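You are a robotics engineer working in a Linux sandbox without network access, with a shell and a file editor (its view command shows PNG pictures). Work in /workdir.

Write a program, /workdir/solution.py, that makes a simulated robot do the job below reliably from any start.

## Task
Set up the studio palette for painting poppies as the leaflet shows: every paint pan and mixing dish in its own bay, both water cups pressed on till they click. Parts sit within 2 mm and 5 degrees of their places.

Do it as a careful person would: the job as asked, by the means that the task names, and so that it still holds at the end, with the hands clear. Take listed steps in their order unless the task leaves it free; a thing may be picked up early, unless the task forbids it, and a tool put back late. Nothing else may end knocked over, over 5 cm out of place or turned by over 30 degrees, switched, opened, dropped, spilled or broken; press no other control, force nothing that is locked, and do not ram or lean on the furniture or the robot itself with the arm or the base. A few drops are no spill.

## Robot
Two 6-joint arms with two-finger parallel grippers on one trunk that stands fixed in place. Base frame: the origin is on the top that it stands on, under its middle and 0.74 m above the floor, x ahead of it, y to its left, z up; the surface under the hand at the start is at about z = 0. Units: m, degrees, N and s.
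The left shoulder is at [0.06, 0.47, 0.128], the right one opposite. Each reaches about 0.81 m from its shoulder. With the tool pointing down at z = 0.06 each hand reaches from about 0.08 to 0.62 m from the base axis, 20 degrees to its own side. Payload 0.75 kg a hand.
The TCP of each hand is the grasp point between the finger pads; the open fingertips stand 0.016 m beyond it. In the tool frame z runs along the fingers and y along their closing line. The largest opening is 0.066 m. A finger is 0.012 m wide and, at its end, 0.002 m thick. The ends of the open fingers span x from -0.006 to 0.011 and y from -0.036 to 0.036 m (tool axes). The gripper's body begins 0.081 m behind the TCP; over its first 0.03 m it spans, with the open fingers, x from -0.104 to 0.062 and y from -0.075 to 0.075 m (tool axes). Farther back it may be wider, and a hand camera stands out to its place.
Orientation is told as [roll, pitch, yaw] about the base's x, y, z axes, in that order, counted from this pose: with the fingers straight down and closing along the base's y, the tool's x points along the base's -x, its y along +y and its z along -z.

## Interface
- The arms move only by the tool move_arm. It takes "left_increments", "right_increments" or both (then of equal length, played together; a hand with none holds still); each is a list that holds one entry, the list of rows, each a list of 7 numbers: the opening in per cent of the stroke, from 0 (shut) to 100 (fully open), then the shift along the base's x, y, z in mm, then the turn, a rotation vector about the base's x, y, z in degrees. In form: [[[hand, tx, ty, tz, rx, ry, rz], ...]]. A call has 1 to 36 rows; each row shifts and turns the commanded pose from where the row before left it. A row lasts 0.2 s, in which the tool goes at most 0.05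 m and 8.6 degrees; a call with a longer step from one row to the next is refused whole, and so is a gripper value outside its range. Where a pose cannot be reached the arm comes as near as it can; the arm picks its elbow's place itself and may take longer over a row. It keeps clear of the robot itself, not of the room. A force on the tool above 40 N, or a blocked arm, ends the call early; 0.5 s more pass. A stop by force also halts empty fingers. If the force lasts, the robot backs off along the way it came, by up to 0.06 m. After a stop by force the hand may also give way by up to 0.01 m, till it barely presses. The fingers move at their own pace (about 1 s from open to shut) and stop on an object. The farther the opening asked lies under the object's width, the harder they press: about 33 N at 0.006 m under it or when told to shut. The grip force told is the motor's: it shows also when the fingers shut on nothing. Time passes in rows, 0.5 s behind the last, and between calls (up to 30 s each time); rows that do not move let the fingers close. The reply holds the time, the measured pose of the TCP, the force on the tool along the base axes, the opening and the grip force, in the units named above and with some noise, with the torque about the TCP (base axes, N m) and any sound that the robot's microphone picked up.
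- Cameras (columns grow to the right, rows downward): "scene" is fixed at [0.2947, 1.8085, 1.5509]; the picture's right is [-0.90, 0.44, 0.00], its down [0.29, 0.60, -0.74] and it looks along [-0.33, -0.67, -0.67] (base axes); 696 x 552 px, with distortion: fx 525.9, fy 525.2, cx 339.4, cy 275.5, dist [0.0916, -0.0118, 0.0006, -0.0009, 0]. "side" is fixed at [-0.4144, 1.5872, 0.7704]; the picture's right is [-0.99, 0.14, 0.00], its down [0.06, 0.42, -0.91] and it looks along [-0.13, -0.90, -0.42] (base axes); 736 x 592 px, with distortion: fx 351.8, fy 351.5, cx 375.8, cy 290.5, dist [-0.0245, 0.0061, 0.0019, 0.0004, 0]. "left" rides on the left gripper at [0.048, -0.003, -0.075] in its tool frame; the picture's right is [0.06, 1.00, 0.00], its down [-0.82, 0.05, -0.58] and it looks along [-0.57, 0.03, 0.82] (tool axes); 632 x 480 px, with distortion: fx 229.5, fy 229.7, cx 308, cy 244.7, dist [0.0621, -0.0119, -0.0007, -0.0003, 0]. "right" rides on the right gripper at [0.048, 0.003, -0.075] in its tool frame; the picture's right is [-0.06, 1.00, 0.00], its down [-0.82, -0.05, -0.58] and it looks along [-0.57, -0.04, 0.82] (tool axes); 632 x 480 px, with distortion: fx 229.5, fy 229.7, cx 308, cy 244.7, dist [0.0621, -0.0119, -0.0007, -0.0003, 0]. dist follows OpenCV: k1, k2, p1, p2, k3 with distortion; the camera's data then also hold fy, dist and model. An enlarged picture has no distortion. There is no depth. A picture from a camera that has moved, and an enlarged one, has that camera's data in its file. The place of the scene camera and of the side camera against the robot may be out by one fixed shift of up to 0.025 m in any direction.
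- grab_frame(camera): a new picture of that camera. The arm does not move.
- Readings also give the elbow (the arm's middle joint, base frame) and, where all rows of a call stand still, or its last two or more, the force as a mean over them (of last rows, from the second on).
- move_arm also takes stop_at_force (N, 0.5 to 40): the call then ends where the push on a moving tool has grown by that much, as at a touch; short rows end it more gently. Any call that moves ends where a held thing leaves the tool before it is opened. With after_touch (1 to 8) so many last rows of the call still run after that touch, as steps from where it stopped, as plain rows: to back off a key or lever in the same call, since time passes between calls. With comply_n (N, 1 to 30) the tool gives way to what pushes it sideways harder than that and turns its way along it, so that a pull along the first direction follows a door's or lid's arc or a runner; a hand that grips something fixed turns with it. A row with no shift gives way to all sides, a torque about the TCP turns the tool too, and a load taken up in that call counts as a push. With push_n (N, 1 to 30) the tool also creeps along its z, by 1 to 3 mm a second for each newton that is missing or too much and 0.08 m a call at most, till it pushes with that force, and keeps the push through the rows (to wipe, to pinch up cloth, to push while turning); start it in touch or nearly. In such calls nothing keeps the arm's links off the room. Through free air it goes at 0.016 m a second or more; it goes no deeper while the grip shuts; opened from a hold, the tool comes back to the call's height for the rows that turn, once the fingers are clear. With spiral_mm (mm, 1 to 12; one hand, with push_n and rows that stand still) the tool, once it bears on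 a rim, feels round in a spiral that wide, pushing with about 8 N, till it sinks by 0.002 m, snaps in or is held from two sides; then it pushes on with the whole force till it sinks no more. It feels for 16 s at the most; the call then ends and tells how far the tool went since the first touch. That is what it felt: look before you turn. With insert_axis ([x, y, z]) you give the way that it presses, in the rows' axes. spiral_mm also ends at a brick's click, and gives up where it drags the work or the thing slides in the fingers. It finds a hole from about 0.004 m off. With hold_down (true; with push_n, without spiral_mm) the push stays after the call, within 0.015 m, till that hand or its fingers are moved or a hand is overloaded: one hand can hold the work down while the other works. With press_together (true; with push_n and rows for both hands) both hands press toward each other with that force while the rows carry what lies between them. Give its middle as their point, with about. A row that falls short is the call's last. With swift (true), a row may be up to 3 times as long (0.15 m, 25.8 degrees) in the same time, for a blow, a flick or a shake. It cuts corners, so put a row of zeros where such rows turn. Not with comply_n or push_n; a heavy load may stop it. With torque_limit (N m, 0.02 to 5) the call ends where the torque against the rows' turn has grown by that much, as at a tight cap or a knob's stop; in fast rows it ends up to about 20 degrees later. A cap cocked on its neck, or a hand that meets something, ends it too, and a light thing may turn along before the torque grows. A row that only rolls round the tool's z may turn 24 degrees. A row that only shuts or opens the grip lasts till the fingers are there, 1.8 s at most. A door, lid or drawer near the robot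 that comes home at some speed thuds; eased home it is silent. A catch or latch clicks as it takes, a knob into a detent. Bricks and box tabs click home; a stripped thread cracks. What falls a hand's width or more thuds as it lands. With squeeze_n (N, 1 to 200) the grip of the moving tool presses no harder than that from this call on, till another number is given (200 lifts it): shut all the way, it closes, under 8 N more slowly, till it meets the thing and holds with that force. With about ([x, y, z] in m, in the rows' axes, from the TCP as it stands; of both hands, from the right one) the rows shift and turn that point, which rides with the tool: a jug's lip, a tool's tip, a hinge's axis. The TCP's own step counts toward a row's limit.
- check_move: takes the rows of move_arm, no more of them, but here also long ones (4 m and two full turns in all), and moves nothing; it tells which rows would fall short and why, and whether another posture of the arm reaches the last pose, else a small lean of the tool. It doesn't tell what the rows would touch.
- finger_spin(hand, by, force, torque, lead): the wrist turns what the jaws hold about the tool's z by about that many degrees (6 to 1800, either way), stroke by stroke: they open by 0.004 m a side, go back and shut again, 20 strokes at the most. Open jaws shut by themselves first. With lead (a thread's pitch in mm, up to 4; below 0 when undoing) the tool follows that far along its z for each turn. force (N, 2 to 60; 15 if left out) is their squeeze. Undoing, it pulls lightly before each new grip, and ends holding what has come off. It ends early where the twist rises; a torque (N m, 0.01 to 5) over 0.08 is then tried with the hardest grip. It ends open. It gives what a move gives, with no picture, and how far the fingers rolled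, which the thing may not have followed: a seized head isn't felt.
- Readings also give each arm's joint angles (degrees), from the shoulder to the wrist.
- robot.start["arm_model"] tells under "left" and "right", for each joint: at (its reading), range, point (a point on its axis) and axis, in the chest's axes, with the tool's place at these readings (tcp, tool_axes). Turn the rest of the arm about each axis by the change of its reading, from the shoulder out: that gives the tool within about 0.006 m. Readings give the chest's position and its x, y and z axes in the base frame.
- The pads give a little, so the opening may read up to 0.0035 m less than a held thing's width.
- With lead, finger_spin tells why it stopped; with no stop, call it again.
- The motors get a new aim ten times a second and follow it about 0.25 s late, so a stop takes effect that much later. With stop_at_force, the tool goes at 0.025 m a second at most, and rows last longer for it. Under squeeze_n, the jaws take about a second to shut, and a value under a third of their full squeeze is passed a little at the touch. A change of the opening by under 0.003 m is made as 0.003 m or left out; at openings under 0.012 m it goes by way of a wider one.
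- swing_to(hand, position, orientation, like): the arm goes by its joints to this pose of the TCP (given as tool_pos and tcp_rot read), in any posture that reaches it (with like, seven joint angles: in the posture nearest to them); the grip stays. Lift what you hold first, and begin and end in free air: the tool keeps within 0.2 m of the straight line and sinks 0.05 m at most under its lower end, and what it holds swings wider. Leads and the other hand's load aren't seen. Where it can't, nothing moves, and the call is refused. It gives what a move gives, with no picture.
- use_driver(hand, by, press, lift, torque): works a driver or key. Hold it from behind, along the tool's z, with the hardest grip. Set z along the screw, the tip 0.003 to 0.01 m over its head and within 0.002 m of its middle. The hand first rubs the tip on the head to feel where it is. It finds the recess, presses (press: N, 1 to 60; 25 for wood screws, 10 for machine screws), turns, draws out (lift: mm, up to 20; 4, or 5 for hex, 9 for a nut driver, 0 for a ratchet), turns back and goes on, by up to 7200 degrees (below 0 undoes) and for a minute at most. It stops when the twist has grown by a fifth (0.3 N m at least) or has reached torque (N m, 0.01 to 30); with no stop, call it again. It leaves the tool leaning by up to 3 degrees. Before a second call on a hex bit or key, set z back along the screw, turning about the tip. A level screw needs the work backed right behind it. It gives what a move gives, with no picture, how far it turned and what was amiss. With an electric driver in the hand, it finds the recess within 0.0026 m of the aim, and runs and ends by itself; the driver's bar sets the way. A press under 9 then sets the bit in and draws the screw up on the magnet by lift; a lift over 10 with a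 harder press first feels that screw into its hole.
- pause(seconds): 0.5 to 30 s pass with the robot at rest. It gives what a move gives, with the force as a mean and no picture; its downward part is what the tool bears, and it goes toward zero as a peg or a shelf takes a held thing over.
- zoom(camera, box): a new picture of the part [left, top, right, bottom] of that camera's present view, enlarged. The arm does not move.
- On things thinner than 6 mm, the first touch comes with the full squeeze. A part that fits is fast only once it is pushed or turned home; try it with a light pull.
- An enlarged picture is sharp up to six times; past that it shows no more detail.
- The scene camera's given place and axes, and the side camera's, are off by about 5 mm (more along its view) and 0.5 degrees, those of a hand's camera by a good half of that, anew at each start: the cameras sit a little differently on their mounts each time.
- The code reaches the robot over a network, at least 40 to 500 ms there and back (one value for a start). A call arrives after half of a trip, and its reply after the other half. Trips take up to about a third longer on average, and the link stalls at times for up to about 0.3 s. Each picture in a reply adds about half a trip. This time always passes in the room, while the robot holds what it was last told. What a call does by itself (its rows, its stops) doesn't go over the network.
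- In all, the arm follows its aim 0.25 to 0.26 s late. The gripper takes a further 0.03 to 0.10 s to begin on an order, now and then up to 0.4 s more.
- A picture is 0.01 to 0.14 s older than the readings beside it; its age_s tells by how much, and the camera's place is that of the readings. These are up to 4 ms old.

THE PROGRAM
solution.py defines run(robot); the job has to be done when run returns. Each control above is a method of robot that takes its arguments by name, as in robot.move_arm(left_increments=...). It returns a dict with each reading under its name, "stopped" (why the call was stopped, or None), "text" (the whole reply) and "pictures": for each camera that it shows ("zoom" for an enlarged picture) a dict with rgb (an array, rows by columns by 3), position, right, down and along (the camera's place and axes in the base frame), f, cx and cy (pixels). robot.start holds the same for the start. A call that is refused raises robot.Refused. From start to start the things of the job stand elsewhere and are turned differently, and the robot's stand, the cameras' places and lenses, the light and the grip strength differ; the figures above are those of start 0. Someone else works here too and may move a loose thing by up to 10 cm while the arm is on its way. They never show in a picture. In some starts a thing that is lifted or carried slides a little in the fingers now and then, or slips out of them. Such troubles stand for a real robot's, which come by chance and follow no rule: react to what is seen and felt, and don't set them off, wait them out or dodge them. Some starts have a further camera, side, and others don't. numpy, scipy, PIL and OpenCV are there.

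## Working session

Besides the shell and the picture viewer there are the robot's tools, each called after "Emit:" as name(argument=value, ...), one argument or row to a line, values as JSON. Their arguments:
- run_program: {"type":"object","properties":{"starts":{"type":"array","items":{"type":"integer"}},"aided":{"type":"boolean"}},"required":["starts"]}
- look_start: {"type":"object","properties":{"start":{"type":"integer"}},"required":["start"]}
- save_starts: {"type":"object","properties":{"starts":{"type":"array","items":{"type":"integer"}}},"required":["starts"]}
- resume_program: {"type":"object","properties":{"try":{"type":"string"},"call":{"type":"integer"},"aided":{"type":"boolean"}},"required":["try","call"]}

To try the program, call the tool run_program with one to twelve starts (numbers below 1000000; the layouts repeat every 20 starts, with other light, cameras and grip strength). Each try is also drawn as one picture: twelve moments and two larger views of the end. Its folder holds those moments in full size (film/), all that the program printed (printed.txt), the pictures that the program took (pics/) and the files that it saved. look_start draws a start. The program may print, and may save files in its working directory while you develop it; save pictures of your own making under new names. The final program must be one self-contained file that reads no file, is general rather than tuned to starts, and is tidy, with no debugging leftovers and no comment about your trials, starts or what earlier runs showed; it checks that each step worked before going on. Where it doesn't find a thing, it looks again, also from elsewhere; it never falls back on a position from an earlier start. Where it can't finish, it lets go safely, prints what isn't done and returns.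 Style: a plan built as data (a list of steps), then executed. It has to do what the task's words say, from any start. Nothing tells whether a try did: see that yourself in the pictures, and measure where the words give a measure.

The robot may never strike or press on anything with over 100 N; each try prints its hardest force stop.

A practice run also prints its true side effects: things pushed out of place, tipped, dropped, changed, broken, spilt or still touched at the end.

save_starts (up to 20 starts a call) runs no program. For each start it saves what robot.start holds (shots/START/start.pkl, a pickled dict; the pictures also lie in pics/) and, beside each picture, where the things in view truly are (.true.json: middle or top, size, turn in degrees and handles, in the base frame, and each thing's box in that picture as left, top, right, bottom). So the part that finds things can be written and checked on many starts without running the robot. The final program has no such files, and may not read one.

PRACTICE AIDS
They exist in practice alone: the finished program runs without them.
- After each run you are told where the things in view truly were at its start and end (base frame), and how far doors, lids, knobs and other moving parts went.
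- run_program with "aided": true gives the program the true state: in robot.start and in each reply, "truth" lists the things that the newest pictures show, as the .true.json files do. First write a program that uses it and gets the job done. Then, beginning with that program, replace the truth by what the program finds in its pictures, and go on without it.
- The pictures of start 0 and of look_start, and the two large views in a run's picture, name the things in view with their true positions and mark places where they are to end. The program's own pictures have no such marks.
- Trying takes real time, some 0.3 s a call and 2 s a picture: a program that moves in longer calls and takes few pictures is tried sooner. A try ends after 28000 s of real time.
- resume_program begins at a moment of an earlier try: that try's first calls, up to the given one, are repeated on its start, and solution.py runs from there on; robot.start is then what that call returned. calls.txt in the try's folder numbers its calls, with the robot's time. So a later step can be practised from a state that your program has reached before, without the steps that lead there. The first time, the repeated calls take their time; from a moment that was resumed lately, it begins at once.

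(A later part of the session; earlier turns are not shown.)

```bash
cd /workdir; cat dev/p4_arm.py
```

```text
# ---------------------------------------------------------------- an arm

STROKE = 0.066
SIGHT = np.array([-math.sin(8 * DEG), 0, math.cos(8 * DEG)])
STIFFNESS = np.array([100, 230, 300, 78, 37, 10])
SAG = np.array([0, 2.1, 1.55, 8, 5, 0]) * DEG
FRICTION = np.array([0.11, 0, 0, 0.2, 0.21, 0.19]) * DEG
LOADED_FRICTION = np.array([0, 1.54, 1.36, 0, 0, 0]) * DEG


class Trouble(Exception):
    """A step did not work."""


class Arm:
    """One arm, commanded in true poses: it makes up for its joints' errors and for their friction."""

    def __init__(self, robot, side):
        self.robot, self.side = robot, side
        self.errors = np.zeros(6)
        self.base, self.mount = np.eye(4), np.eye(4)
        self.sense = self.pushed = self.stuck = np.zeros(6)
        self.learnt = np.zeros((2, 6))
        self.opening, self.tint, self.heard = STROKE, np.zeros(3), ""
        self.read(robot.start)
        self.aim = self.reading
        self.camera = inverse(self.reading) @ View(robot.start["pictures"][side]).told

    def read(self, reply):
        self.reply = reply
        turn = Rotation.from_euler("xyz", reply[self.side + "_tcp_rot"], degrees=True).as_matrix() @ DOWN
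        self.reading = frame(turn, reply[self.side + "_tool_pos"])
        self.joints = joints_for(self.side, self.reading)
        self.width = reply[self.side + "_gripper_width"]
        self.heard += str(reply.get("heard") or "")

    @property
    def pose(self):
        return self.tool(self.joints)

    @property
    def clicked(self):
        return "snap" in self.heard or "click" in self.heard

    def tool(self, q):
        """Where the tool truly is when the joints read q."""
        return self.base @ tool_at(self.side, q + self.errors)

    def solve(self, pose):
        """What the joints read when the tool truly is at that pose."""
        return joints_for(self.side, inverse(self.base) @ pose) - self.errors

    def send(self, aims, **options):
        """Play these commanded poses, one to a row."""
        rows = []
        for aim in aims:
            for pose in between(self.aim, aim, 0.049, 8.4 * DEG):
                way = np.round((pose[:3, 3] - self.aim[:3, 3]) / MM, 1)
                spin = np.round(Rotation.from_matrix(pose[:3, :3] @ self.aim[:3, :3].T).as_rotvec(degrees=True), 1)
                self.aim = frame(Rotation.from_rotvec(spin, degrees=True).as_matrix() @ self.aim[:3, :3],
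                                 self.aim[:3, 3] + way * MM)
                rows.append([round(100 * self.opening / STROKE, 1), *way.tolist(), *spin.tolist()])
        for first in range(0, len(rows), 36):
            self.read(self.robot.move_arm(**{self.side + "_increments": [rows[first:first + 36]]}, **options))
            if self.reply["stopped"]:
                self.aim, self.sense, self.stuck = self.reading, np.zeros(6), np.zeros(6)
                raise Trouble(self.reply["stopped"])

    def levers(self, q):
        """For each joint, the lever of the arm's weight and that of a downward push of the tool."""
        def heights(angles):
            elbow, wrist, tool = skeleton(self.side, angles + self.errors)
            return np.array([0.3 * elbow[2] + 0.7 * wrist[2] + 0.3 * tool[2, 3], tool[2, 3]])

        return np.transpose([(heights(q) - heights(q + 1e-4 * axis)) / 1e-4 for axis in np.eye(6)])

    def lead(self, q):
        """How far ahead each joint must be told to go, for its sag and its friction."""
        weight = self.levers(q)[0]
        return (self.sense * (FRICTION + LOADED_FRICTION * np.abs(weight)) - SAG * weight
                + (self.learnt * [1 + self.sense, 1 - self.sense]).sum(0) / 2)

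    def push(self, load):
        """Bear straight down with that force on what the tool rests on."""
        q, lever = self.joints, self.levers(self.joints)[1]
        self.sense, self.stuck = np.clip(lever / 0.05, -1, 1), np.zeros(6)
        self.send([tool_at(self.side, q + self.lead(q) + load * lever / STIFFNESS)] * 4)

    def press(self, loads):
        """Bear down harder and harder, till something clicks or the robot stops, and ease off."""
        with contextlib.suppress(Trouble):
            for load in loads:
                if not self.clicked:
                    self.push(load)
            self.push(0)

    def follow(self, path, rest=2, touching=False):
        """Run through joint readings. A move that touches nothing teaches how the joints lag."""
        start = last = self.joints
        aims, stuck = [], self.stuck
        for q in path:
            self.sense, last = np.clip(self.sense + (q - last) / (0.08 * DEG), -1, 1), q
            stuck = stuck * (np.abs(self.sense) == 1) * (self.sense * self.pushed > 0)
            extra = stuck * np.exp(-(np.abs(q - start) / (0.8 * DEG)) ** 2)
            aims.append(tool_at(self.side, q + self.lead(q) + extra))
        self.send(aims + aims[-1:] * rest)
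        miss = np.clip(last - self.joints + extra, -0.6 * DEG, 0.6 * DEG) * (np.abs(self.sense) == 1) * (not touching)
        lesson = 0.2 * miss * (np.abs(self.joints - start) > 0.5 * DEG)
        self.learnt += lesson * [self.sense > 0, self.sense < 0]
        self.stuck, self.pushed = miss - lesson, self.sense

    def settle(self, pose, across, upward, tries=6):
        """Nudge the joints till the tool is that near to the pose. Tells whether it got there."""
        for left in reversed(range(tries + 1)):
            off = (self.pose - pose)[:3, 3]
            if math.hypot(off[0], off[1]) < across and abs(off[2]) < upward:
                return True
            if left:
                self.follow([self.solve(shift(z=np.clip(off[2], -upward / 2, upward / 2)) @ pose)], rest=1)
        return False

    def line(self, *poses, step=0.03, **options):
        path, last = [], self.pose
        for pose in poses:
            path += [self.solve(part) for part in between(last, pose, step, 200 * step * DEG)]
            last = pose
        self.follow(path, **options)

    def sweep(self, pose):
        """Go to a pose with all joints turning evenly."""
        start, way = self.joints, self.solve(pose) - self.joints
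        count = math.ceil(max(np.linalg.norm((pose - self.pose)[:3, 3]) / 0.03, np.abs(way).max() / (6 * DEG)))
        self.follow([start + way * k / count for k in range(1, count + 1)])

    def swing(self, pose):
        """Go to a pose by the robot's own means, after which its commanded pose is known."""
        angles = Rotation.from_matrix(pose[:3, :3] @ DOWN).as_euler("xyz", degrees=True)
        self.read(self.robot.swing_to(hand=self.side, position=pose[:3, 3].tolist(), orientation=angles.tolist(),
                                      like=list(self.reply[self.side + "_joint angles"])))
        self.aim = self.reading if self.reply["stopped"] else pose

    def fingers(self, opening, **options):
        self.opening = min(STROKE, opening)
        self.send([self.aim] * 4, **options)

    def look(self, box=None):
        reply = (self.robot.grab_frame(camera=self.side) if box is None
                 else self.robot.zoom(camera=self.side, box=[float(edge) for edge in box]))
        view = View(reply["pictures"][self.side if box is None else "zoom"], masked=box is None)
        view.joints = joints_for(self.side, view.told @ inverse(self.camera))
        return self.place(view)

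    def place(self, view):
        view.tool, view.tint = self.tool(view.joints), self.tint
        view.pose = view.tool @ self.camera @ self.mount
        return view

    def look_at(self, point, radius):
        """An enlarged picture that holds everything within radius of the point."""
        lens = self.robot.start["pictures"][self.side]
        height, width = lens["rgb"].shape[:2]
        local = apply(inverse(self.pose @ self.camera @ self.mount), point)
        local[2] = max(local[2], 0.02)
        middle = local[:2] / local[2] * lens["f"] + [lens["cx"], lens["cy"]]
        tall = np.clip(radius * lens["f"] * np.linalg.norm(local) / local[2] ** 2, height / 10, height / 2.4)
        half = np.array([tall * width / height, tall])
        middle = np.clip(middle, half, [width, height] - half)
        return self.look([*(middle - half), *(middle + half)])

    def calibrate(self, sights, palette):
        """Fit the arm's stand, joint errors and camera mount to (joint readings, palette in the camera) pairs.

        Gives the palette's pose anew, and each pair's misfit.
        """
        spread = np.r_[np.array([6, 6, 3]) * MM, np.array([0.3, 0.3, 1.5, 0.5, 0.5, 3, 3, 3]) * DEG,
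                       [4 * MM] * 3, [0.3 * DEG] * 3, 0.05, 0.05, 0.15]
        foot = shift(*SHOULDER[self.side])

        def unpack(z):
            x = z * spread
            return (foot @ from_vector(x[:6]) @ inverse(foot), np.r_[0, x[6:11]], from_vector(x[11:17]),
                    palette @ level(*x[17:]))

        def misfit(z):
            base, errors, mount, lying = unpack(z)
            rows = [z]
            for q, seen in sights:
                miss = inverse(lying) @ base @ tool_at(self.side, q + errors) @ self.camera @ mount @ seen
                rows.append(to_vector(miss) / ([0.25 * MM] * 3 + [0.06 * DEG] * 3))
            return np.concatenate(rows)

        result = least_squares(misfit, least_squares(misfit, np.zeros(20)).x, loss="soft_l1", f_scale=2, max_nfev=20)
        self.base, self.errors, self.mount, lying = unpack(result.x)
        return lying, np.abs(result.fun[20:].reshape(-1, 6)).max(1)


def aimed(wrist, target, yaw, aside, camera):
    """The tool pose with that wrist point whose camera has the target in its free field, aside of the middle."""
    sight, turn = rx(aside) @ SIGHT, facing(yaw)
    for _ in range(8):
        pose = frame(turn, wrist + WRIST_TO_TCP * turn[:, 2])
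        way = target - (pose @ camera)[:3, 3]
        turn = Rotation.from_rotvec(0.6 * np.cross(turn @ sight, way / np.linalg.norm(way))).as_matrix() @ turn
    return frame(turn, wrist + WRIST_TO_TCP * turn[:, 2])


def eyeing(eye, target, yaw, camera):
    """The tool pose that puts the camera at eye, with the target in its free field."""
    turn = Rotation.align_vectors([target - eye], [facing(yaw) @ SIGHT])[0].as_matrix() @ facing(yaw)
    return frame(turn, eye - turn @ camera[:3, 3])
```

```bash
cd /workdir; cat dev/p5_chart.py dev/p6_plan.py
```

```text
# ---------------------------------------------------------------- the table from above

CELL = 2 * MM
CORNER, CELLS = np.array([-0.04, -0.8]), (801, 421)
GROUND = np.dstack([np.indices(CELLS)[::-1].transpose(1, 2, 0) * CELL + CORNER, np.zeros(CELLS)])
MIDDLE = shift(*GROUND[CELLS[0] // 2, CELLS[1] // 2])
LEAFLET_SIZE, LEAFLET_LEAN = (0.195, 0.42, 0.27), 27 * DEG
TALL = 1.0


def cells_of(points):
    column, row = np.moveaxis(np.round((points[..., :2] - CORNER) / CELL).astype(int), -1, 0)
    return row.clip(0, CELLS[0] - 1), column.clip(0, CELLS[1] - 1)


def area(pose, corners, margin=0.0):
    """The cells under a level shape."""
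    mask = np.zeros(CELLS, np.uint8)
    cv2.fillConvexPoly(mask, np.round((apply(pose, corners)[:, :2] - CORNER) / CELL * 16).astype(np.int32), 1, shift=4)
    return widened(mask, margin) > 0


def widened(image, margin):
    return cv2.dilate(image, cv2.getStructuringElement(cv2.MORPH_ELLIPSE, (2 * round(margin / CELL) + 1,) * 2))


def palette_area(palette, margin=0.0):
    return area(palette, np.array([[1, 1, 0], [1, -1, 0], [-1, -1, 0], [-1, 1, 0]]) * [*PALETTE_SIZE, 0] / 2, margin)


def robot_heights():
    """The arms' feet with their plates, and the pole between them."""
    heights = np.zeros(CELLS, np.float32)
    for foot, steps in ((SHOULDER["left"], ((0.115, 0.012), (0.075, 0.2))), (SHOULDER["right"], ((0.115, 0.012), (0.075, 0.2))),
                        (np.zeros(3), ((0.06, 0.03), (0.03, TALL)))):
        for radius, height in steps:
            heights[np.linalg.norm((GROUND - foot)[..., :2], axis=2) < radius] = height
    return heights


def median(layers):
    """Over the first axis, leaving out what is not a number. Sorts the layers."""
    layers.sort(0)
    count = np.isfinite(layers).sum(0)[None]
    return sum(np.take_along_axis(layers, np.maximum(k, 0), 0)[0] for k in ((count - 1) // 2, count // 2)) / 2


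def table_tint(views):
    """The hue that one camera gives to the bare table."""
    flats = [view.flatten(view.colour, shift(0.3, 0), (0.2, 0.45), 8 * MM) for view in views]
    return np.median(np.concatenate([hue(flat[valid]) for flat, valid in flats]), 0)


def against_table(view):
    """The picture's colours, counted from that of the bare table."""
    flat, valid = view.flatten(view.colour, shift(*view.pose[:2, 3]), (0.3, 0.3), 8 * MM)
    colours = flat[valid] - view.tint
    bare = np.argsort(np.linalg.norm(hue(colours), axis=1))[:1 + len(colours) // 3]
    return (view.colour - view.tint - np.median(colours[bare])).astype(np.float32)


class Chart:
    """Several views laid over each other on a level plane at that height."""

    def __init__(self, views, height):
        layers = np.empty((len(views), *CELLS, 3), np.float32)
        for layer, view in zip(layers, views):
            flat, valid = view.flatten(against_table(view), MIDDLE @ shift(z=height), MIDDLE[:2, 3] - CORNER, CELL)
            valid &= np.linalg.norm(GROUND[..., :2] - view.pose[:2, 3], axis=2) < 1.2 * view.pose[2, 3]
            layer[:] = np.where(valid[..., None], flat, np.nan)
        colour = median(layers)
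        self.valid = np.isfinite(colour[..., 0])
        self.colour = np.nan_to_num(colour).astype(np.float32)
        self.light = self.colour.mean(2)
        self.vivid = np.linalg.norm(hue(self.colour), axis=2)

    def mean(self, pose, size):
        """The colour of a rectangle."""
        grid = np.stack([*np.meshgrid(*(np.linspace(-s / 2, s / 2, 9) for s in size)), np.zeros((9, 9))], -1)
        return self.colour[cells_of(apply(pose, grid))].mean((0, 1))

    def find(self, image, outline, turns, keep, where):
        border = outline.cells(CELL)
        found = matches(np.pad(image, border, "edge"), np.pad(self.valid & where, border), outline, CELL, turns, keep)
        return [(score, MIDDLE @ pose) for score, pose in found]


def spaced(found, gap, taken=()):
    """Of finds in the order of their merit, those that keep that gap from all better ones and from the taken."""
    kept = []
    for score, pose in found:
        if all(apart(pose, other) > gap for other in [*taken, *(pose for _, pose in kept)]):
            kept.append((score, pose))
    return kept


def paired(parts, poses, costs, limit):
    """Give each part the pose that suits it, at the least cost for all."""
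    costs = np.minimum(np.reshape(costs, (len(parts), len(poses))), limit)
    return {parts[i]: poses[k] for i, k in zip(*linear_sum_assignment(costs)) if costs[i, k] < limit}


def find_cups(chart, cups, where, palette):
    blue = np.exp(-(np.linalg.norm(hue(chart.colour - cups[0].colour), axis=2) / 0.2) ** 2) * (chart.light < -0.4)
    blue = cv2.GaussianBlur((blue * where).astype(np.float32), (0, 0), 6)
    peaks = np.argwhere((blue == ndimage.maximum_filter(blue, 15)) & (blue > 0.4))
    poses = [shift(*GROUND[tuple(peak)]) for peak in peaks]
    known = [cup.seat(palette) if cup.pose is None else cup.pose for cup in cups]
    return paired(cups, poses, [[apart(last, pose) ** 2 for pose in poses] for last in known], 2.0)


def find_pans(chart, pans, where, palette):
    found = chart.find(0.7 * chart.light - chart.vivid, rectangle((0.0235, 0.0335), 0, CELL, CELL),
                       np.arange(0, 180, 6) * DEG, 60, where)
    found = [(score, pose) for score, pose in spaced(found, 0.02) if score > 0.4]
    colours = [chart.mean(pose, (0.012, 0.02)) for _, pose in found]
    costs = [[colour_gap(colour, pan.colour) + 1 - score for colour, (score, _) in zip(colours, found)] for pan in pans]
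    return paired(pans, [pose for _, pose in found], costs, 0.85)


def colour_gap(seen, paint):
    """How unlike a paint a colour is; the paint may shine, which makes it paler."""
    shining = np.log(np.exp(paint) + np.linspace(-0.02, 0.3, 17)[:, None])
    return np.min(np.linalg.norm(hue(seen - shining), axis=1) + 0.4 * np.abs((seen - shining).mean(1)))


def find_dishes(chart, dishes, where, palette):
    rim = rectangle((0.0746, 0.0486), 0, CELL, 4 * MM) + rectangle((0.0834, 0.0574), 0, CELL, 4 * MM, outward=-1)
    found = spaced(chart.find(chart.light, rim, np.arange(0, 180, 3) * DEG, 20, where), 0.05)
    result = {}
    for dish in dishes:
        def cost(score, pose):
            stains = np.array([chart.mean(pose @ shift(x), (0.014, 0.02)) for x in (-0.024, 0, 0.024)])
            return 2 * np.linalg.norm(hue(stains) - dish.colour) + 0.6 - score

        choices = [(cost(score, pose @ level(0, 0, turn)), pose @ level(0, 0, turn))
                   for score, pose in found for turn in (0, math.pi)]
        least, pose = min(choices, key=lambda choice: choice[0], default=(math.inf, None))
        if least < 0.5:
            result[dish] = pose
    return result


def find_parts(chart, parts, where, palette):
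    """The poses of those parts that the chart shows within where."""
    found = {}
    for kind, finder in ((Cup, find_cups), (Pan, find_pans), (Dish, find_dishes)):
        wanted = [part for part in parts if isinstance(part, kind)]
        found.update(finder(chart, wanted, where, palette) if wanted else {})
        for part, pose in found.items():
            where = where & ~area(pose, part.footprint(), 4 * MM * (kind is Cup))
    return found


def find_walls(chart):
    """Heights: tall from where the table ends, at the back and at both sides."""
    heights, other = np.zeros(CELLS, np.float32), chart.colour[..., 0] - chart.colour[..., 2] > 0.07
    ahead = (GROUND[..., 0] > 0.2) & chart.valid
    for along, axis in ((GROUND[..., 0], 0), (GROUND[..., 1], 1), (-GROUND[..., 1], 1)):
        share = (other & ahead).sum(axis) / np.maximum(ahead.sum(axis), 50)
        lines = along.mean(axis)
        ends = lines[(share > 0.85) & (lines > 0.5)]
        heights[along > ends.min(initial=math.inf) - 6 * MM] = TALL
    return heights


def find_leaflets(chart, where):
    """Heights: the slopes of the leaflets that stand on the table."""
    paper = 0.15 * (np.clip((chart.colour[..., 0] - chart.colour[..., 2]) / 0.08, 0, 1) + np.clip(chart.light / 0.2, -1, 1))
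    foot = rectangle((0.06, LEAFLET_SIZE[1]), 0, CELL, CELL, (0.03, 0), outward=-1)
    found = chart.find(paper, foot.only(foot.normals[:, 0] > -0.5), np.arange(-15, 15.1, 0.75) * DEG, 12, where)
    heights = np.zeros(CELLS, np.float32)
    for score, pose in spaced(found, LEAFLET_SIZE[1]):
        x, y, _ = np.moveaxis(apply(inverse(pose), GROUND) + [CELL, 0, 0], -1, 0)
        under = (x > 0) & (x < LEAFLET_SIZE[0]) & (np.abs(y) < LEAFLET_SIZE[1] / 2 + CELL) & (score > 0.36)
        heights[under] = np.minimum(x[under] / math.tan(LEAFLET_LEAN), LEAFLET_SIZE[2]) + MM
    return heights


def find_clutter(views, chart, where):
    """Heights: how far up the other things reach, which is where nearly all views see the same strong colour."""
    def striking(colour):
        return (np.linalg.norm(hue(colour), axis=-1) > 0.15) | (colour.mean(-1) < -0.9)

    feet = ndimage.binary_opening(striking(chart.colour) & where, np.ones((4, 4)))
    near = (widened(feet.astype(np.uint8), 0.016) > 0) & where
    levels, cells = np.arange(0.012, 0.25, 0.004), np.argwhere(near)
    images, heights = [against_table(view) for view in views], np.zeros(CELLS, np.float32)
    for first in range(0, len(cells), 500):
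        batch = tuple(cells[first:first + 500].T)
        pixels = [view.pixels(GROUND[batch][:, None] + levels[:, None] * [0, 0, 1]) for view in views]
        colours = np.array([np.where(view.shows(spots)[..., None], sample(image, spots), np.nan)
                            for view, image, spots in zip(views, images, pixels)])
        usual, seen = median(colours.copy()), np.isfinite(colours[..., 0]).sum(0)
        agreed = (striking(colours) & (np.linalg.norm(hue(colours - usual), axis=-1) < 0.25)).sum(0)
        heights[batch] = np.where((seen >= 4) & (agreed >= 0.85 * seen), levels + 0.006, 0).max(1)
    return np.maximum(widened(heights, CELL), feet * np.float32(0.012))


# ---------------------------------------------------------------- room to move

JOINT_LIMITS = np.array([[-150, -60, 36, -115, 10, -165], [150, 68, 150, 115, 121, 165]]) * DEG
LONGEST_SPAN = 0.585
TILTS = (-35, -24, -12, 0, 10, 18, 24, 30, 35)
FINGER_GAP, CARRY, HOVER = 5 * MM, 0.03, 0.055
REGRIP = 3.0


class Relief:
    """The heights of all that stands on the table."""

    RINGS = np.array([0, 2, 4, 6, 10, 14, 20, 30, 44, 60]) * MM

    def __init__(self, heights):
        self.heights = heights
        self.layers = np.dstack([widened(heights, ring) for ring in self.RINGS])

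    def gaps(self, points):
        """How far each point is from the nearest thing, as far as the widest ring tells."""
        above = points[:, 2:] - self.layers[cells_of(points)]
        return np.maximum(above, np.r_[0, self.RINGS[:-1]]).min(1).clip(max=self.RINGS[-1])


def block(xs, ys, zs):
    """Points on the edges and faces of a box, given in millimetres."""
    steps = [np.linspace(low, high, 2 + (high - low) // 22) for low, high in (xs, ys, zs)]
    return np.array(list(itertools.product(*steps))) * MM


HAND_BODY = np.r_[block((-19, 17), (-75, 75), (-96, -75)), block((-27, 25), (-75, 75), (-104, -102)),
                  block((38, 59), (-10, 10), (-92, -68)), block((-110, -55), (-21, 21), (-135, -86))]


@functools.cache
def hand_shape(opening):
    """Points on the hand in its tool frame, and how much room each of them needs."""
    fingers = [(0.003 + across * min(0.005 + 0.33 * back, 0.028),
                side * (opening / 2 + outer * min(0.002 + 0.47 * back, 0.03)), 0.016 - back)
               for back in np.array([0, 4, 8, 14, 22, 32, 45, 60, 75]) * MM
               for across, side, outer in itertools.product((-1, 0, 1), (-1, 1), (0, 1))]
    points = np.r_[fingers, HAND_BODY]
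    return points, np.clip(1.5 * MM + 0.07 * (0.016 - points[:, 2]), 0, 6 * MM)


def link_gap(side, q, relief):
    """The room left round the forearm and the elbow."""
    elbow, wrist, tool = skeleton(side, q)
    corner = SHOULDER[side] + rz(q[0]) @ ry(q[1]) @ [0, 0, UPPER_ARM[2]]
    shares = np.linspace(0, 1, 8)[:, None]
    points = np.r_[wrist + shares[:4] * 0.18 * tool[:3, 2], wrist + shares * (elbow - wrist), [corner]]
    return relief.gaps(points).min() - 0.034


def within_limits(q):
    return bool(np.all((q > JOINT_LIMITS[0]) & (q < JOINT_LIMITS[1])))


def strain(arm, pose, relief, opening):
    """How awkward a pose is for the arm: stretched, or close to things. Infinite where it cannot be taken."""
    q = arm.solve(pose)
    if not within_limits(q):
        return math.inf
    points, needs = hand_shape(opening)
    crowding = needs / np.maximum(relief.gaps(apply(pose, points)), 1e-6)
    tips, body = crowding[needs < 3 * MM].max(), crowding[needs >= 3 * MM].max()
    links = 6 * MM / max(link_gap(arm.side, q + arm.errors, relief), 1e-6)
    if max(tips, body, links) > 1:
        return math.inf
    stretched, straight = max(0, (55 * DEG - q[2]) / (15 * DEG)), max(0, (30 * DEG - q[4]) / (20 * DEG))
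    return stretched ** 2 + straight ** 2 + 2 * tips ** 2 + 5 * max(body, links) ** 2


def raised(arm, pose, height, pull=0.0):
    """The pose lifted by height, and drawn toward the shoulder by pull or as far as the arm's length asks."""
    wrist = apply(pose, [0, 0, -WRIST_TO_TCP]) + [0, 0, height] - SHOULDER[arm.side]
    out = math.hypot(wrist[0], wrist[1])
    pull = max(pull, out - math.sqrt(max(LONGEST_SPAN ** 2 - wrist[2] ** 2, 0.01)))
    return shift(*(-pull * wrist[:2] / out), height) @ pose


def heading(tool):
    """The way that the hand's camera looks, across the table."""
    return math.atan2(-tool[0, 1], tool[1, 1])


def arc(side, a, b):
    """Poses from a (left out) to b on which the wrist swings round the shoulder and the hand stays upright."""
    def polar(pose):
        x, y, z = apply(pose, [0, 0, -WRIST_TO_TCP]) - SHOULDER[side]
        bearing = math.atan2(y, x)
        yaw = bearing + wrap(heading(pose) - bearing)
        return np.r_[math.hypot(x, y), bearing, z, yaw, to_vector(frame(rz(-yaw) @ pose[:3, :3] @ DOWN))[3:]]

    start, way = polar(a), polar(b) - polar(a)
    length = np.linalg.norm(way[:3] * [1, start[0] + max(way[0], 0), 1])
    count = max(1, math.ceil(length / 0.025), math.ceil(np.linalg.norm(way[3:]) / (7 * DEG)))
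    poses = []
    for k in range(1, count + 1):
        out, bearing, z, yaw, *lean = start + way * k / count
        axes = rz(yaw) @ Rotation.from_rotvec(lean).as_matrix() @ DOWN
        poses.append(frame(axes, SHOULDER[side] + rz(bearing) @ [out, 0, z] + WRIST_TO_TCP * axes[:, 2]))
    return poses


def route(arm, start, end, relief, opening, load=np.empty((0, 3))):
    """The lowest way between two poses that leaves room round the arm and the points of its load."""
    points = np.r_[hand_shape(opening)[0], load]

    def room(pose):
        q = arm.solve(pose)
        if np.any(q < JOINT_LIMITS[0] - 6 * DEG) or np.any(q > JOINT_LIMITS[1] + 4 * DEG):
            return -1
        return min(relief.gaps(apply(pose, points)).min(), link_gap(arm.side, q + arm.errors, relief))

    def stop(pose, height, pull, upright):
        pose = frame(facing(heading(pose)), pose[:3, 3]) if upright else pose
        return raised(arm, pose, max(0, height - pose[2, 3]), pull)

    ways, wanted = [], min(0.013, room(start), room(end))
    for rise, upright, pull in itertools.product((0, 0.02, 0.04, 0.07, 0.11, 0.16, 0.22), (False, True), (0, 0.06, -0.08)):
        height = min(start[2, 3], end[2, 3]) + rise
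        stops = [start, stop(start, height, pull, upright), stop(end, height, pull, upright), end]
        poses = [pose for a, b in zip(stops, stops[1:]) for pose in arc(arm.side, a, b)]
        ways.append((min(map(room, poses)), poses))
        if ways[-1][0] >= max(wanted - MM, 4 * MM):
            return poses
    least, poses = max(ways, key=lambda way: way[0])
    if least < min(wanted - MM, 4 * MM):
        raise Trouble("there is no free way for the arm")
    return poses


class Grip:
    """One way for an arm to hold a part: turned against it, and tilted about the line between the fingers."""

    def __init__(self, arm, part, turn, tilt, along=0.0, roll=0.0):
        self.arm, self.turn, self.tilt, self.plain = arm, turn, tilt, along == roll == 0
        self.width = part.size[0] if turn == 90 else part.size[1]
        self.opening = min(STROKE, self.width + 2 * FINGER_GAP)
        axes = rz(turn * DEG) @ rx(roll * DEG) @ facing(0, tilt * DEG)
        tips = rz(turn * DEG) @ [along * part.size[0], 0, part.tip + 0.005 * abs(math.sin(tilt * DEG))]
        self.tool = frame(axes, tips - axes @ [0.003, 0, 0.016])

    def effort(self, pose, relief, opening):
        """For taking the part up at that pose, or for setting it down."""
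        total = 0.8 * (self.tilt / 35) ** 2 + (0 if self.plain else 1)
        for height, weight in ((0, 1), (CARRY / 2, 0.1), (HOVER, 0.1)):
            if total < math.inf:
                total += weight * strain(self.arm, self.over(pose, height), relief, opening)
        return total

    def over(self, pose, height):
        """The tool's pose that far above the part."""
        tool = pose @ shift(z=height) @ self.tool
        return raised(self.arm, tool, 0) if height > CARRY else tool


class Wedge(Grip):
    """A way to press a cup down: with the fingertips in its mouth, so that their backs bear on the rim."""

    def __init__(self, arm, cup, tilt):
        super().__init__(arm, cup, 0, tilt)
        axes, self.opening = self.tool[:3, :3], 0.023
        self.tool = frame(axes, [0, 0, cup.size[2]] - axes @ [0.003, 0, 0.010])


def efforts(part, pose, grips, relief, gap=FINGER_GAP):
    """For each grip: the least effort at that pose, and how the part is then thought to be turned."""
    return {grip: min(((grip.effort(alike, relief, min(grip.opening, grip.width + 2 * gap)), alike)
                       for alike in part.alike(pose)), key=lambda option: option[0]) for grip in grips}


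def bare_spots(part, relief):
    """Poses on the bare table where the part could wait, first those that both arms reach well."""
    free = cv2.distanceTransform((relief.heights == 0).astype(np.uint8), cv2.DIST_L2, 5)[::5, ::5] * CELL
    points = GROUND[::5, ::5]
    reach = np.array([np.linalg.norm(points - shoulder, axis=2) for shoulder in SHOULDER.values()])
    fit = (free > part.radius + 0.016) & (points[..., 0] > 0.1) & (reach.min(0) > 0.25)
    merit = (np.minimum(free, 0.07) - reach.max(0))[fit]
    best = [(0, shift(*point)) for point in points[fit][np.argsort(-merit)[:500]]]
    return [spot @ level(0, 0, turn * DEG) for _, spot in spaced(best, 0.055)[:10] for turn in range(0, part.period, 30)]


def onward(part, seat, grips, relief, spots):
    """For each grip: the least effort left till the part is seated, and where to set it down next."""
    best = dict.fromkeys(grips, (math.inf, None))
    best.update(efforts(part, seat, [grip for grip in grips if grip.plain], relief, 3 * MM))
    stops = [efforts(part, spot, grips, relief) for spot in spots]
    for stop in 2 * stops:
        rest = REGRIP + min(stop[grip][0] + best[grip][0] for grip in grips)
        best.update({grip: (stop[grip][0] + rest, stop[grip][1]) for grip in grips
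                     if stop[grip][0] + rest < best[grip][0]})
    return best


def choose_grip(part, seat, arms, relief):
    """The grip to take the part with, and the pose that it is thought to have: straight to its seat if that is easy."""
    grips = [Grip(arm, part, *way) for arm in arms for way in itertools.product(part.turns, TILTS)]
    for attempt in ("direct", "by way of the table", "with an odd grip"):
        if attempt == "with an odd grip":
            odd = [Grip(arm, part, *way) for arm in arms
                   for way in itertools.product(part.turns, TILTS, (0, 0.22, -0.22), (0, 6, -6))]
            here = efforts(part, part.pose, [grip for grip in odd if not grip.plain], relief)
            grips += sorted(here, key=lambda grip: here[grip][0])[:12]
        here = efforts(part, part.pose, grips, relief)
        rest = onward(part, seat, grips, relief, [] if attempt == "direct" else bare_spots(part, relief))
        best = min(grips, key=lambda grip: here[grip][0] + rest[grip][0])
        if here[best][0] + rest[best][0] < REGRIP + (2 if attempt == "direct" else 6):
            break
    if here[best][0] + rest[best][0] == math.inf:
        raise Trouble(f"no hand can take the {part.name} to its place")
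    return best, here[best][1], grips
```

```bash
cd /workdir; cat dev/p7_job.py dev/p8_run.py
```

```text
# ---------------------------------------------------------------- a part in a hand

RIM = PALETTE_TOP - BAY_FLOOR
PEG_MISSES = np.array([(0, 0), (1, 0), (-1, 0), (0, 1), (0, -1), (1, 1), (-1, -1), (1, -1), (-1, 1)]) * 1.5 * MM


class Hold:
    """A part in a hand: inside is the part's pose in the tool frame."""

    def __init__(self, part, grip, grips):
        self.part, self.grip, self.grips, self.arm, self.setbacks = part, grip, grips, grip.arm, 0
        self.width, self.arm.heard = self.arm.width, ""
        if not -4.5 * MM < self.width - grip.width < 2 * MM:
            raise Trouble(f"the fingers did not close on the {part.name}")
        self.inside = inverse(self.arm.pose) @ part.pose
        view = self.look()
        fit = part.find(view, part.pose)
        if fit.share < 0.45:
            raise Trouble(f"the {part.name} is not seen between the fingers")
        self.inside = self.seen = inverse(view.tool) @ fit.pose
        self.seen = inverse(view.tool) @ self.sighted(view, 0).pose

    @property
    def pose(self):
        return self.arm.pose @ self.inside

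    @property
    def lost(self):
        return self.arm.width < 0.5 * self.width

    def tool(self, pose):
        return pose @ inverse(self.inside)

    def bring(self, *poses, **options):
        self.arm.line(*map(self.tool, poses), **options)

    def poise(self, pose, across):
        """Come to rest at that pose, in free air."""
        self.bring(pose, step=0.008)
        self.arm.settle(self.tool(pose), across, 1.5 * MM, 8)

    def off(self, pose):
        """Where the part is, counted from that pose."""
        return (inverse(pose) @ self.pose)[:3, 3]

    def look(self):
        return self.arm.look_at(self.part.top(self.pose), self.part.radius + 0.012)

    def sighted(self, view, turn):
        """Fit the part as it can slide between flat pads: along them, and turning on them by about turn."""
        start, closing = view.tool @ self.seen, rz(self.grip.turn * DEG)[:, 1] ** 2 > 0.5
        slack = np.r_[np.where(closing, 0.3 * MM, 3 * MM), np.where(closing, turn / 3 + 0.01 * DEG, 0.2 * DEG)]
        guesses = [shift(z=-drop * MM) @ start @ from_vector(np.r_[0, 0, 0, closing * angle])
                   for drop in (0, 3, 7) for angle in sorted({0, turn, -turn}, key=abs)]
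        return self.part.fit([view], guesses, slack, [3 * MM, 2 * MM, MM, 0.5 * MM])

    def check(self):
        """See whether the part has slid in the fingers."""
        view = self.look()
        straight, turned = self.sighted(view, 0), self.sighted(view, 12 * DEG)
        fit = turned if turned.share > straight.share + 0.2 else straight
        if fit.share < 0.45:
            raise Trouble(f"the {self.part.name} is not seen between the fingers")
        slide = inverse(view.tool @ self.seen) @ fit.pose
        if np.linalg.norm(slide[:3, 3]) > 1.2 * MM or fit is turned:
            self.inside, self.seen = self.inside @ slide, self.seen @ slide

    def set_down(self, pose):
        """Lower the part onto the table. Tells whether it got as low as it should."""
        self.poise(shift(z=8 * MM) @ pose, 3 * MM)
        self.bring(pose, step=0.003)
        return self.arm.settle(self.tool(pose), 8 * MM, 2 * MM, 1)

    def ease_in(self, seat, relief):
        """Dip one corner into the bay, slide it against the bay's corner, and let the rest of the part follow."""
        part = self.part

        def at(corner, ahead, height, lean=1.0):
            slopes = lean * part.dip * np.array(corner) / part.size[:2]
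            return seat @ frame(ry(slopes[0]) @ rx(-slopes[1]), (*(ahead * np.array(corner)), height))

        corners = sorted(itertools.product((1, -1), (1, -1)), key=lambda corner: strain(
            self.arm, self.tool(at(corner, -MM, RIM)), relief, self.grip.width))
        for corner in corners[:2]:
            self.poise(at(corner, -3 * MM, RIM + part.dip + 3.5 * MM), 1.3 * MM)
            self.bring(at(corner, -3 * MM, 4 * MM), step=0.003, touching=True)
            for ahead, lean in ((1.5 * MM, 1), (2.5 * MM, 0.6), (4 * MM, 0.6)):
                height = self.off(seat)[2]
                if height > RIM + part.dip:
                    break
                self.bring(at(corner, ahead, height - 0.3 * MM, lean), at(corner, ahead, 1.5 * MM, 0.6),
                           step=0.002, touching=True)
                if self.off(seat)[2] < RIM - 1.3 * MM:
                    ahead = np.clip(self.off(seat)[:2] * corner - 0.3 * MM, -2 * MM, 2 * MM)
                    for depth in (0.5 * MM, 2 * MM):
                        self.bring(at(corner, ahead, -depth, 0), step=0.008, touching=True)
                        if self.off(seat)[2] < 1.5 * MM:
                            return
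            self.bring(shift(z=RIM + 7 * MM - self.off(seat)[2]) @ self.pose, step=0.005, touching=True)
        raise Trouble(f"the {part.name} does not go into its bay")

    def slip_on(self, seat):
        """Lower a cup over its peg, and press it as hard as the grip allows."""
        for aside in PEG_MISSES:
            aim = seat @ shift(*aside)
            self.poise(shift(z=10 * MM) @ aim, 0.8 * MM)
            self.bring(aim, step=0.003, touching=True)
            if self.off(seat)[2] < 4.2 * MM or self.arm.clicked:
                return self.arm.press((8, 13, 18))
        raise Trouble(f"the {self.part.name} does not find its peg")


# ---------------------------------------------------------------- the job

PARKED = (0.33, 0.44, 0, 0)
LOOKOUTS = [(0.36, 0.15, 0, 0), (0.47, 0.2, 0, 15), (0.46, 0.4, 0, 15), (0.34, 0.44, -90, -12),
            (0.34, 0.27, -90, 0), (0.32, 0.1, -90, 0), (0.17, 0.2, 0, -5), (0.28, 0.44, 0, -12)]
STANCES = [(0.16, 0, 0.40, 0, 0), (0.12, 8, 0.36, 55, 15), (0.10, -8, 0.36, -55, -15), (0.27, 0, 0.36, -35, 10),
           (0.27, -12, 0.34, 35, -15), (0.08, 0, 0.34, 100, 0), (0.2, -20, 0.40, -90, 0)]


def lookout(arm, x, y, yaw, tilt):
    """A pose high over the table, given for the left arm and mirrored for the right."""
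    sign = np.sign(SHOULDER[arm.side][1])
    return frame(facing(sign * yaw * DEG, tilt * DEG), (x, sign * y, 0.3))


def stance(arm, palette, back, swing, height, yaw, aside):
    """A pose that shows the palette, with the wrist that far short of it, swung aside and at that height."""
    shoulder = SHOULDER[arm.side]
    way, sign = palette[:3, 3] - shoulder, np.sign(shoulder[1])
    bearing = math.atan2(way[1], way[0])
    out = np.clip(math.hypot(way[0], way[1]) - back, 0.25, math.sqrt(0.575 ** 2 - (height - shoulder[2]) ** 2))
    wrist = shoulder + rz(bearing - sign * swing * DEG) @ [out, 0, height - shoulder[2]]
    return aimed(wrist, palette[:3, 3], bearing + sign * yaw * DEG, sign * aside * DEG, arm.camera)


def flat(pose, z=0.0):
    return level(pose[0, 3], pose[1, 3], yaw_of(pose), z)


class Job:
    def __init__(self, robot):
        self.arms = [Arm(robot, side) for side in ("right", "left")]
        self.parts, self.palette, self.fixed = leaflet_parts(), None, robot_heights()
        self.busy, self.hold, self.troubled = None, None, False

    # ---- moving

    def relief(self, without=None):
        heights = np.maximum(self.fixed, palette_area(self.palette) * np.float32(PALETTE_TOP))
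        for part in self.parts:
            if isinstance(part, Cup):
                heights[area(part.seat(self.palette), circle(PEG_RADIUS, 0, 8).points)] = PEG_TOP
        for part in self.parts:
            if part is not without and part.pose is not None:
                heights = np.maximum(heights, area(part.pose, part.footprint()) * np.float32(part.top(part.pose)[2]))
        return Relief(heights)

    def travel(self, arm, pose):
        """Move a hand, with what it holds, after the other one has made room."""
        if self.busy not in (None, arm):
            self.travel(self.busy, lookout(self.busy, *PARKED))
        self.busy, part, load = arm, None, np.empty((0, 3))
        if self.hold:
            part, load = self.hold.part, apply(self.hold.inside, self.hold.part.footprint())
        way = route(arm, arm.pose, pose, self.relief(part), round(max(arm.width, arm.opening), 3), load)
        arm.follow([arm.solve(step) for step in way])

    def rise(self, height):
        """Draw the busy hand straight up till its tool point is at least that high."""
        arm = self.busy
        if arm and arm.pose[2, 3] < height - 5 * MM:
            missing = height - arm.pose[2, 3]
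            arm.line(shift(z=min(missing, CARRY)) @ arm.pose, raised(arm, arm.pose, missing), step=0.012)

    def recover(self):
        """After a trouble: get the hand into free air, and let go unless it holds its part well."""
        arm, hold = self.busy, self.hold
        if hold and hold.lost:
            hold.part.pose, self.hold = flat(hold.pose), None
        elif hold and arm.clicked:
            self.release(hold.part.floor)
        if self.hold:
            hold.setbacks += 1
            self.rise(arm.pose[2, 3] + CARRY + hold.part.floor - hold.pose[2, 3])
        elif arm:
            if arm.opening == 0:
                arm.fingers(arm.width + 2 * FINGER_GAP)
            self.rise(0.09)
        self.troubled = False

    def clear_hands(self):
        if self.hold:
            self.deliver()
        if self.busy:
            self.travel(self.busy, lookout(self.busy, *PARKED))

    # ---- finding things

    def get_bearings(self):
        """Find the palette, and learn from several looks at it where each hand and its camera truly are."""
        self.busy, views = None, {arm: [] for arm in self.arms}
        for arm in self.arms:
            arm.swing(lookout(arm, *PARKED))
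        first, second = (self.learn(arm, views[arm]) for arm in self.arms)
        gap = to_vector(inverse(first) @ second)
        if apart(first, second) > 0.04 or abs(gap[5]) > 6 * DEG:
            raise Trouble("the arms disagree about the palette")
        self.palette = flat(first @ from_vector(gap / 2))
        for arm, palette in zip(self.arms, (first, second)):
            arm.base, arm.tint = self.palette @ inverse(palette) @ arm.base, table_tint(views[arm])
        self.chart([arm.place(view) for arm in self.arms for view in views[arm]])

    def learn(self, arm, views):
        """Calibrate one arm and take its share of the looks at the table. Gives the palette's pose as it sees it."""
        palette, sights = None, []
        for place in LOOKOUTS:
            arm.sweep(lookout(arm, *place))
            views.append(arm.look())
            if palette is None:
                fit = find_palette(views[-1], self.parts, shift(0.35), (0.25, 0.38), np.arange(0, 360, 4) * DEG)
                if fit.share > 0.8 and fit.count > 250:
                    palette, _ = arm.calibrate([(views[-1].joints, inverse(views[-1].pose) @ fit.pose)], flat(fit.pose))
        if palette is None:
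            raise Trouble("the palette is not in sight")
        for place in STANCES:
            arm.sweep(stance(arm, palette, *place))
            view = arm.look()
            views.append(view)
            fit = find_palette(view, self.parts, palette, (0.05, 0.05), np.arange(-12, 13, 3) * DEG)
            if fit.share > 0.85 and fit.count > 250:
                sights.append((view.joints, inverse(view.pose) @ fit.pose))
                palette, misfits = arm.calibrate(sights, palette)
        arm.sweep(lookout(arm, *PARKED))
        if len(sights) < 5 or misfits.max() > 8:
            raise Trouble("the looks at the palette do not agree")
        return palette

    def chart(self, views):
        """Find the walls, the leaflets, the parts and whatever else stands on the table."""
        table, own = Chart(views, 0), robot_heights()
        beside = ~palette_area(self.palette, 4 * MM) & (own == 0)
        room = np.maximum.reduce([own, find_walls(table), find_leaflets(table, beside)])
        self.fixed = room
        self.find_parts(views, self.parts)
        where = beside & (widened(room, 0.01) == 0)
        for part in self.parts:
            if part.pose is not None:
                where &= ~area(part.pose, part.footprint(), 0.012)
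        clutter = find_clutter(views, table, where)
        self.fixed = np.maximum(room, clutter)
        tall = GROUND[(clutter > 0.08) & (np.abs(GROUND[..., 1]) < 0.55)]
        if len(tall):
            views = views + self.look_round(tall[np.argmin(np.abs(tall[:, 1]))] + [0, 0.04, 0.05], 0.13, 0.33, 6)
            self.fixed = np.maximum(room, find_clutter(views, Chart(views, 0), where))

    def look_round(self, point, radius, height, count):
        """Pictures of a point from a ring of places above it."""
        views, relief, looks = [], self.relief(), []
        for bearing in np.arange(count) * 2 * math.pi / count:
            eye = rz(bearing) @ [radius, 0, height] + point * [1, 1, 0]
            options = [(arm, raised(arm, eyeing(eye, point, yaw * DEG, arm.camera), 0))
                       for arm in self.arms for yaw in range(0, 360, 20)]
            costs = [strain(arm, pose, relief, STROKE) + abs(arm.solve(pose)[5]) / 2
                     + 30 * np.linalg.norm((pose @ arm.camera)[:3, 3] - eye) + (arm is not self.busy) / 2
                     for arm, pose in options]
            if min(costs) < 6:
                looks.append(options[np.argmin(costs)])
        for arm, pose in sorted(looks, key=lambda look: look[0] is not self.busy):
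            arm.opening = STROKE
            self.travel(arm, pose)
            views.append(arm.look())
        return views

    def find_parts(self, views, parts):
        """Note where these views show these parts on the table."""
        where = ~palette_area(self.palette, 2 * MM) & (self.fixed < 0.05) & (robot_heights() == 0)
        for part, pose in find_parts(Chart(views, 0.016), parts, where, self.palette).items():
            part.pose, part.sure = pose, True

    def search(self, part):
        """Look for a part, first round the place where it was last known, then over the whole table."""
        loose = [other for other in self.parts if not other.seated]
        if part.pose is not None:
            views = self.look_round(part.pose[:3, 3], 0.08, 0.3, 5)
            if views:
                self.find_parts(views, [other for other in loose if other.pose is None or apart(other.pose, part.pose) < 0.3])
        if not part.sure:
            views, part.pose = [], None
            for arm, place in itertools.product(self.arms, LOOKOUTS):
                arm.opening = STROKE
                self.travel(arm, lookout(arm, *place))
                views.append(arm.look())
            self.find_parts(views, loose)
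        if not part.sure:
            raise Trouble(f"the {part.name} is not in sight")

    def watch_palette(self):
        """Measure anew where the palette is, from higher up if it has been moved. Gives how far it has moved."""
        arm, before = self.busy, self.palette
        for climb in (0, 0.05, 0.08):
            self.rise(arm.pose[2, 3] + climb)
            view, near = arm.look().without([self.hold.part.corners(self.hold.pose)] if self.hold else []), before
            if climb:
                near = flat(find_palette(view, self.parts, before, (0.13, 0.13), np.arange(-48, 49, 3) * DEG).pose)
            fit = track(palette_sights(view, self.parts, near), near, LYING, [4 * MM, 3 * MM, 2 * MM, MM, 0.6 * MM])
            if fit.share > 0.6 and fit.count > 60:
                break
        else:
            raise Trouble("the palette is not in sight")
        self.palette = flat(fit.pose)
        for part in self.parts:
            if part.seated:
                part.pose = part.seat(self.palette)
        return apart(before, self.palette) + (climb > 0)

    # ---- handling a part

    def seat(self, part):
        """Bring a part to its place on the palette, by way of the table where one grip cannot do it."""
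        for _ in range(6):
            if not self.hold:
                if not part.sure:
                    self.search(part)
                self.take(part)
            if self.deliver():
                return self.inspect(part)
        raise Trouble(f"the {part.name} keeps coming back to the table")

    def take(self, part):
        grip, pose, grips = choose_grip(part, part.seat(self.palette), self.arms, self.relief(part))
        arm = grip.arm
        arm.opening = grip.opening
        self.travel(arm, grip.over(pose, HOVER))
        fit = part.find(arm.look_at(part.top(pose), part.radius + 0.025), pose)
        part.sure = False
        if fit.share < 0.6:
            raise Trouble(f"the {part.name} is not where it was")
        part.pose = fit.pose
        above, tool = grip.over(part.pose, part.size[2] - part.tip + 6 * MM), grip.over(part.pose, 0)
        arm.line(above, step=0.012)
        arm.settle(above, 1.5 * MM, 3 * MM)
        arm.line(tool, step=0.005)
        if not arm.settle(tool, 2.5 * MM, 1.3 * MM, 3) and not arm.settle(tool, 3.5 * MM, 2 * MM, 1):
            raise Trouble(f"the fingers did not get down beside the {part.name}")
        arm.fingers(0, squeeze_n=part.squeeze)
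        self.hold = Hold(part, grip, grips)
        arm.line(grip.over(part.pose, CARRY), step=0.01, rest=1)

    def deliver(self):
        """Carry the held part to its seat, or else to a bare spot on the table. Tells whether it is in its seat."""
        hold = self.hold
        part, seat, relief = hold.part, hold.part.seat(self.palette), self.relief(hold.part)
        effort, pose = onward(part, seat, [hold.grip], relief, [])[hold.grip]
        if effort > REGRIP:
            effort, pose = onward(part, seat, hold.grips, relief, bare_spots(part, relief))[hold.grip]
        if effort == math.inf or hold.setbacks > 1:
            effort, pose = min((efforts(part, spot, [hold.grip], relief)[hold.grip] for spot in bare_spots(part, relief)),
                               key=lambda option: option[0], default=(math.inf, None))
        if effort == math.inf:
            raise Trouble(f"there is no place to take the {part.name} to")
        self.travel(hold.arm, hold.tool(shift(z=CARRY) @ pose))
        if hold.setbacks < 3:
            hold.check()
        if pose[2, 3] == 0:
            self.release(0, hold.set_down(pose))
            return False
        pose = inverse(self.palette) @ pose
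        if self.watch_palette() > 8 * MM:
            return False
        if isinstance(part, Cup):
            hold.slip_on(self.palette @ pose)
        else:
            hold.ease_in(self.palette @ pose, relief)
        self.release(part.floor)
        return True

    def release(self, floor, sure=True):
        """Open the fingers a little and draw them up."""
        hold, arm = self.hold, self.hold.arm
        hold.part.pose, hold.part.sure, self.hold = flat(hold.pose, floor), sure, None
        arm.fingers(hold.grip.width + 6 * MM)
        hold.part.clicked = arm.clicked
        self.rise(arm.pose[2, 3] + HOVER)

    def inspect(self, part):
        """See that the part lies in its place."""
        self.watch_palette()
        seat = part.seat(self.palette)
        fit = part.find(self.busy.look_at(part.top(seat), part.radius + 0.02), seat)
        if fit.share < 0.6 or apart(fit.pose, seat) > part.play or (fit.pose - seat)[2, 3] > 4.5 * MM:
            part.sure = False
            raise Trouble(f"the {part.name} does not lie in its place")
        part.seated, part.on_palette = True, inverse(self.palette) @ fit.pose

    def press(self, cup):
        """Press a cup that stands on its peg, unless it has clicked already."""
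        if cup.clicked:
            return
        wedges = [Wedge(arm, cup, tilt) for arm in self.arms for tilt in TILTS]
        options = efforts(cup, cup.seat(self.palette), wedges, self.relief(cup))
        wedge = min(wedges, key=lambda option: options[option][0] + abs(option.tilt) / 5)
        arm, pose = wedge.arm, options[wedge][1]
        arm.opening = STROKE
        self.travel(arm, wedge.over(pose, CARRY))
        fit = cup.find(arm.look_at(cup.top(pose), cup.radius + 0.02), pose)
        if fit.share < 0.6:
            raise Trouble(f"the {cup.name} is not where it was")
        arm.opening, arm.heard = wedge.opening, ""
        arm.line(wedge.over(fit.pose, 11 * MM), step=0.006)
        arm.settle(wedge.over(fit.pose, 11 * MM), MM, 2 * MM)
        arm.line(wedge.over(fit.pose, -2 * MM), step=0.003, touching=True)
        arm.press((8, 13, 18, 24, 30, 35))
        arm.fingers(wedge.opening - 0.012)
        cup.clicked = arm.clicked
        self.rise(arm.pose[2, 3] + HOVER)
        if not cup.clicked:
            raise Trouble(f"the {cup.name} does not click")


TRIES = 6


def carry_out(job, step, *arguments):
    """Do one step, getting over troubles on the way. Tells whether it is done."""
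    for _ in range(TRIES):
        try:
            if job.troubled:
                job.recover()
            step(*arguments)
            return True
        except Trouble as trouble:
            job.troubled = True
            print("Trouble:", trouble)
    return False


def run(robot):
    job = Job(robot)
    plan = [("find the palette and its parts", job.get_bearings)]
    for part in job.parts:
        plan.append((f"put the {part.name} in its place", job.seat, part))
        if isinstance(part, Cup):
            plan.append((f"press the {part.name} till it clicks", job.press, part))
    for done, (_, *step) in enumerate(plan):
        if not carry_out(job, *step):
            print("Not done:", "; ".join(title for title, *_ in plan[done:]))
            break
    carry_out(job, job.clear_hands)
```

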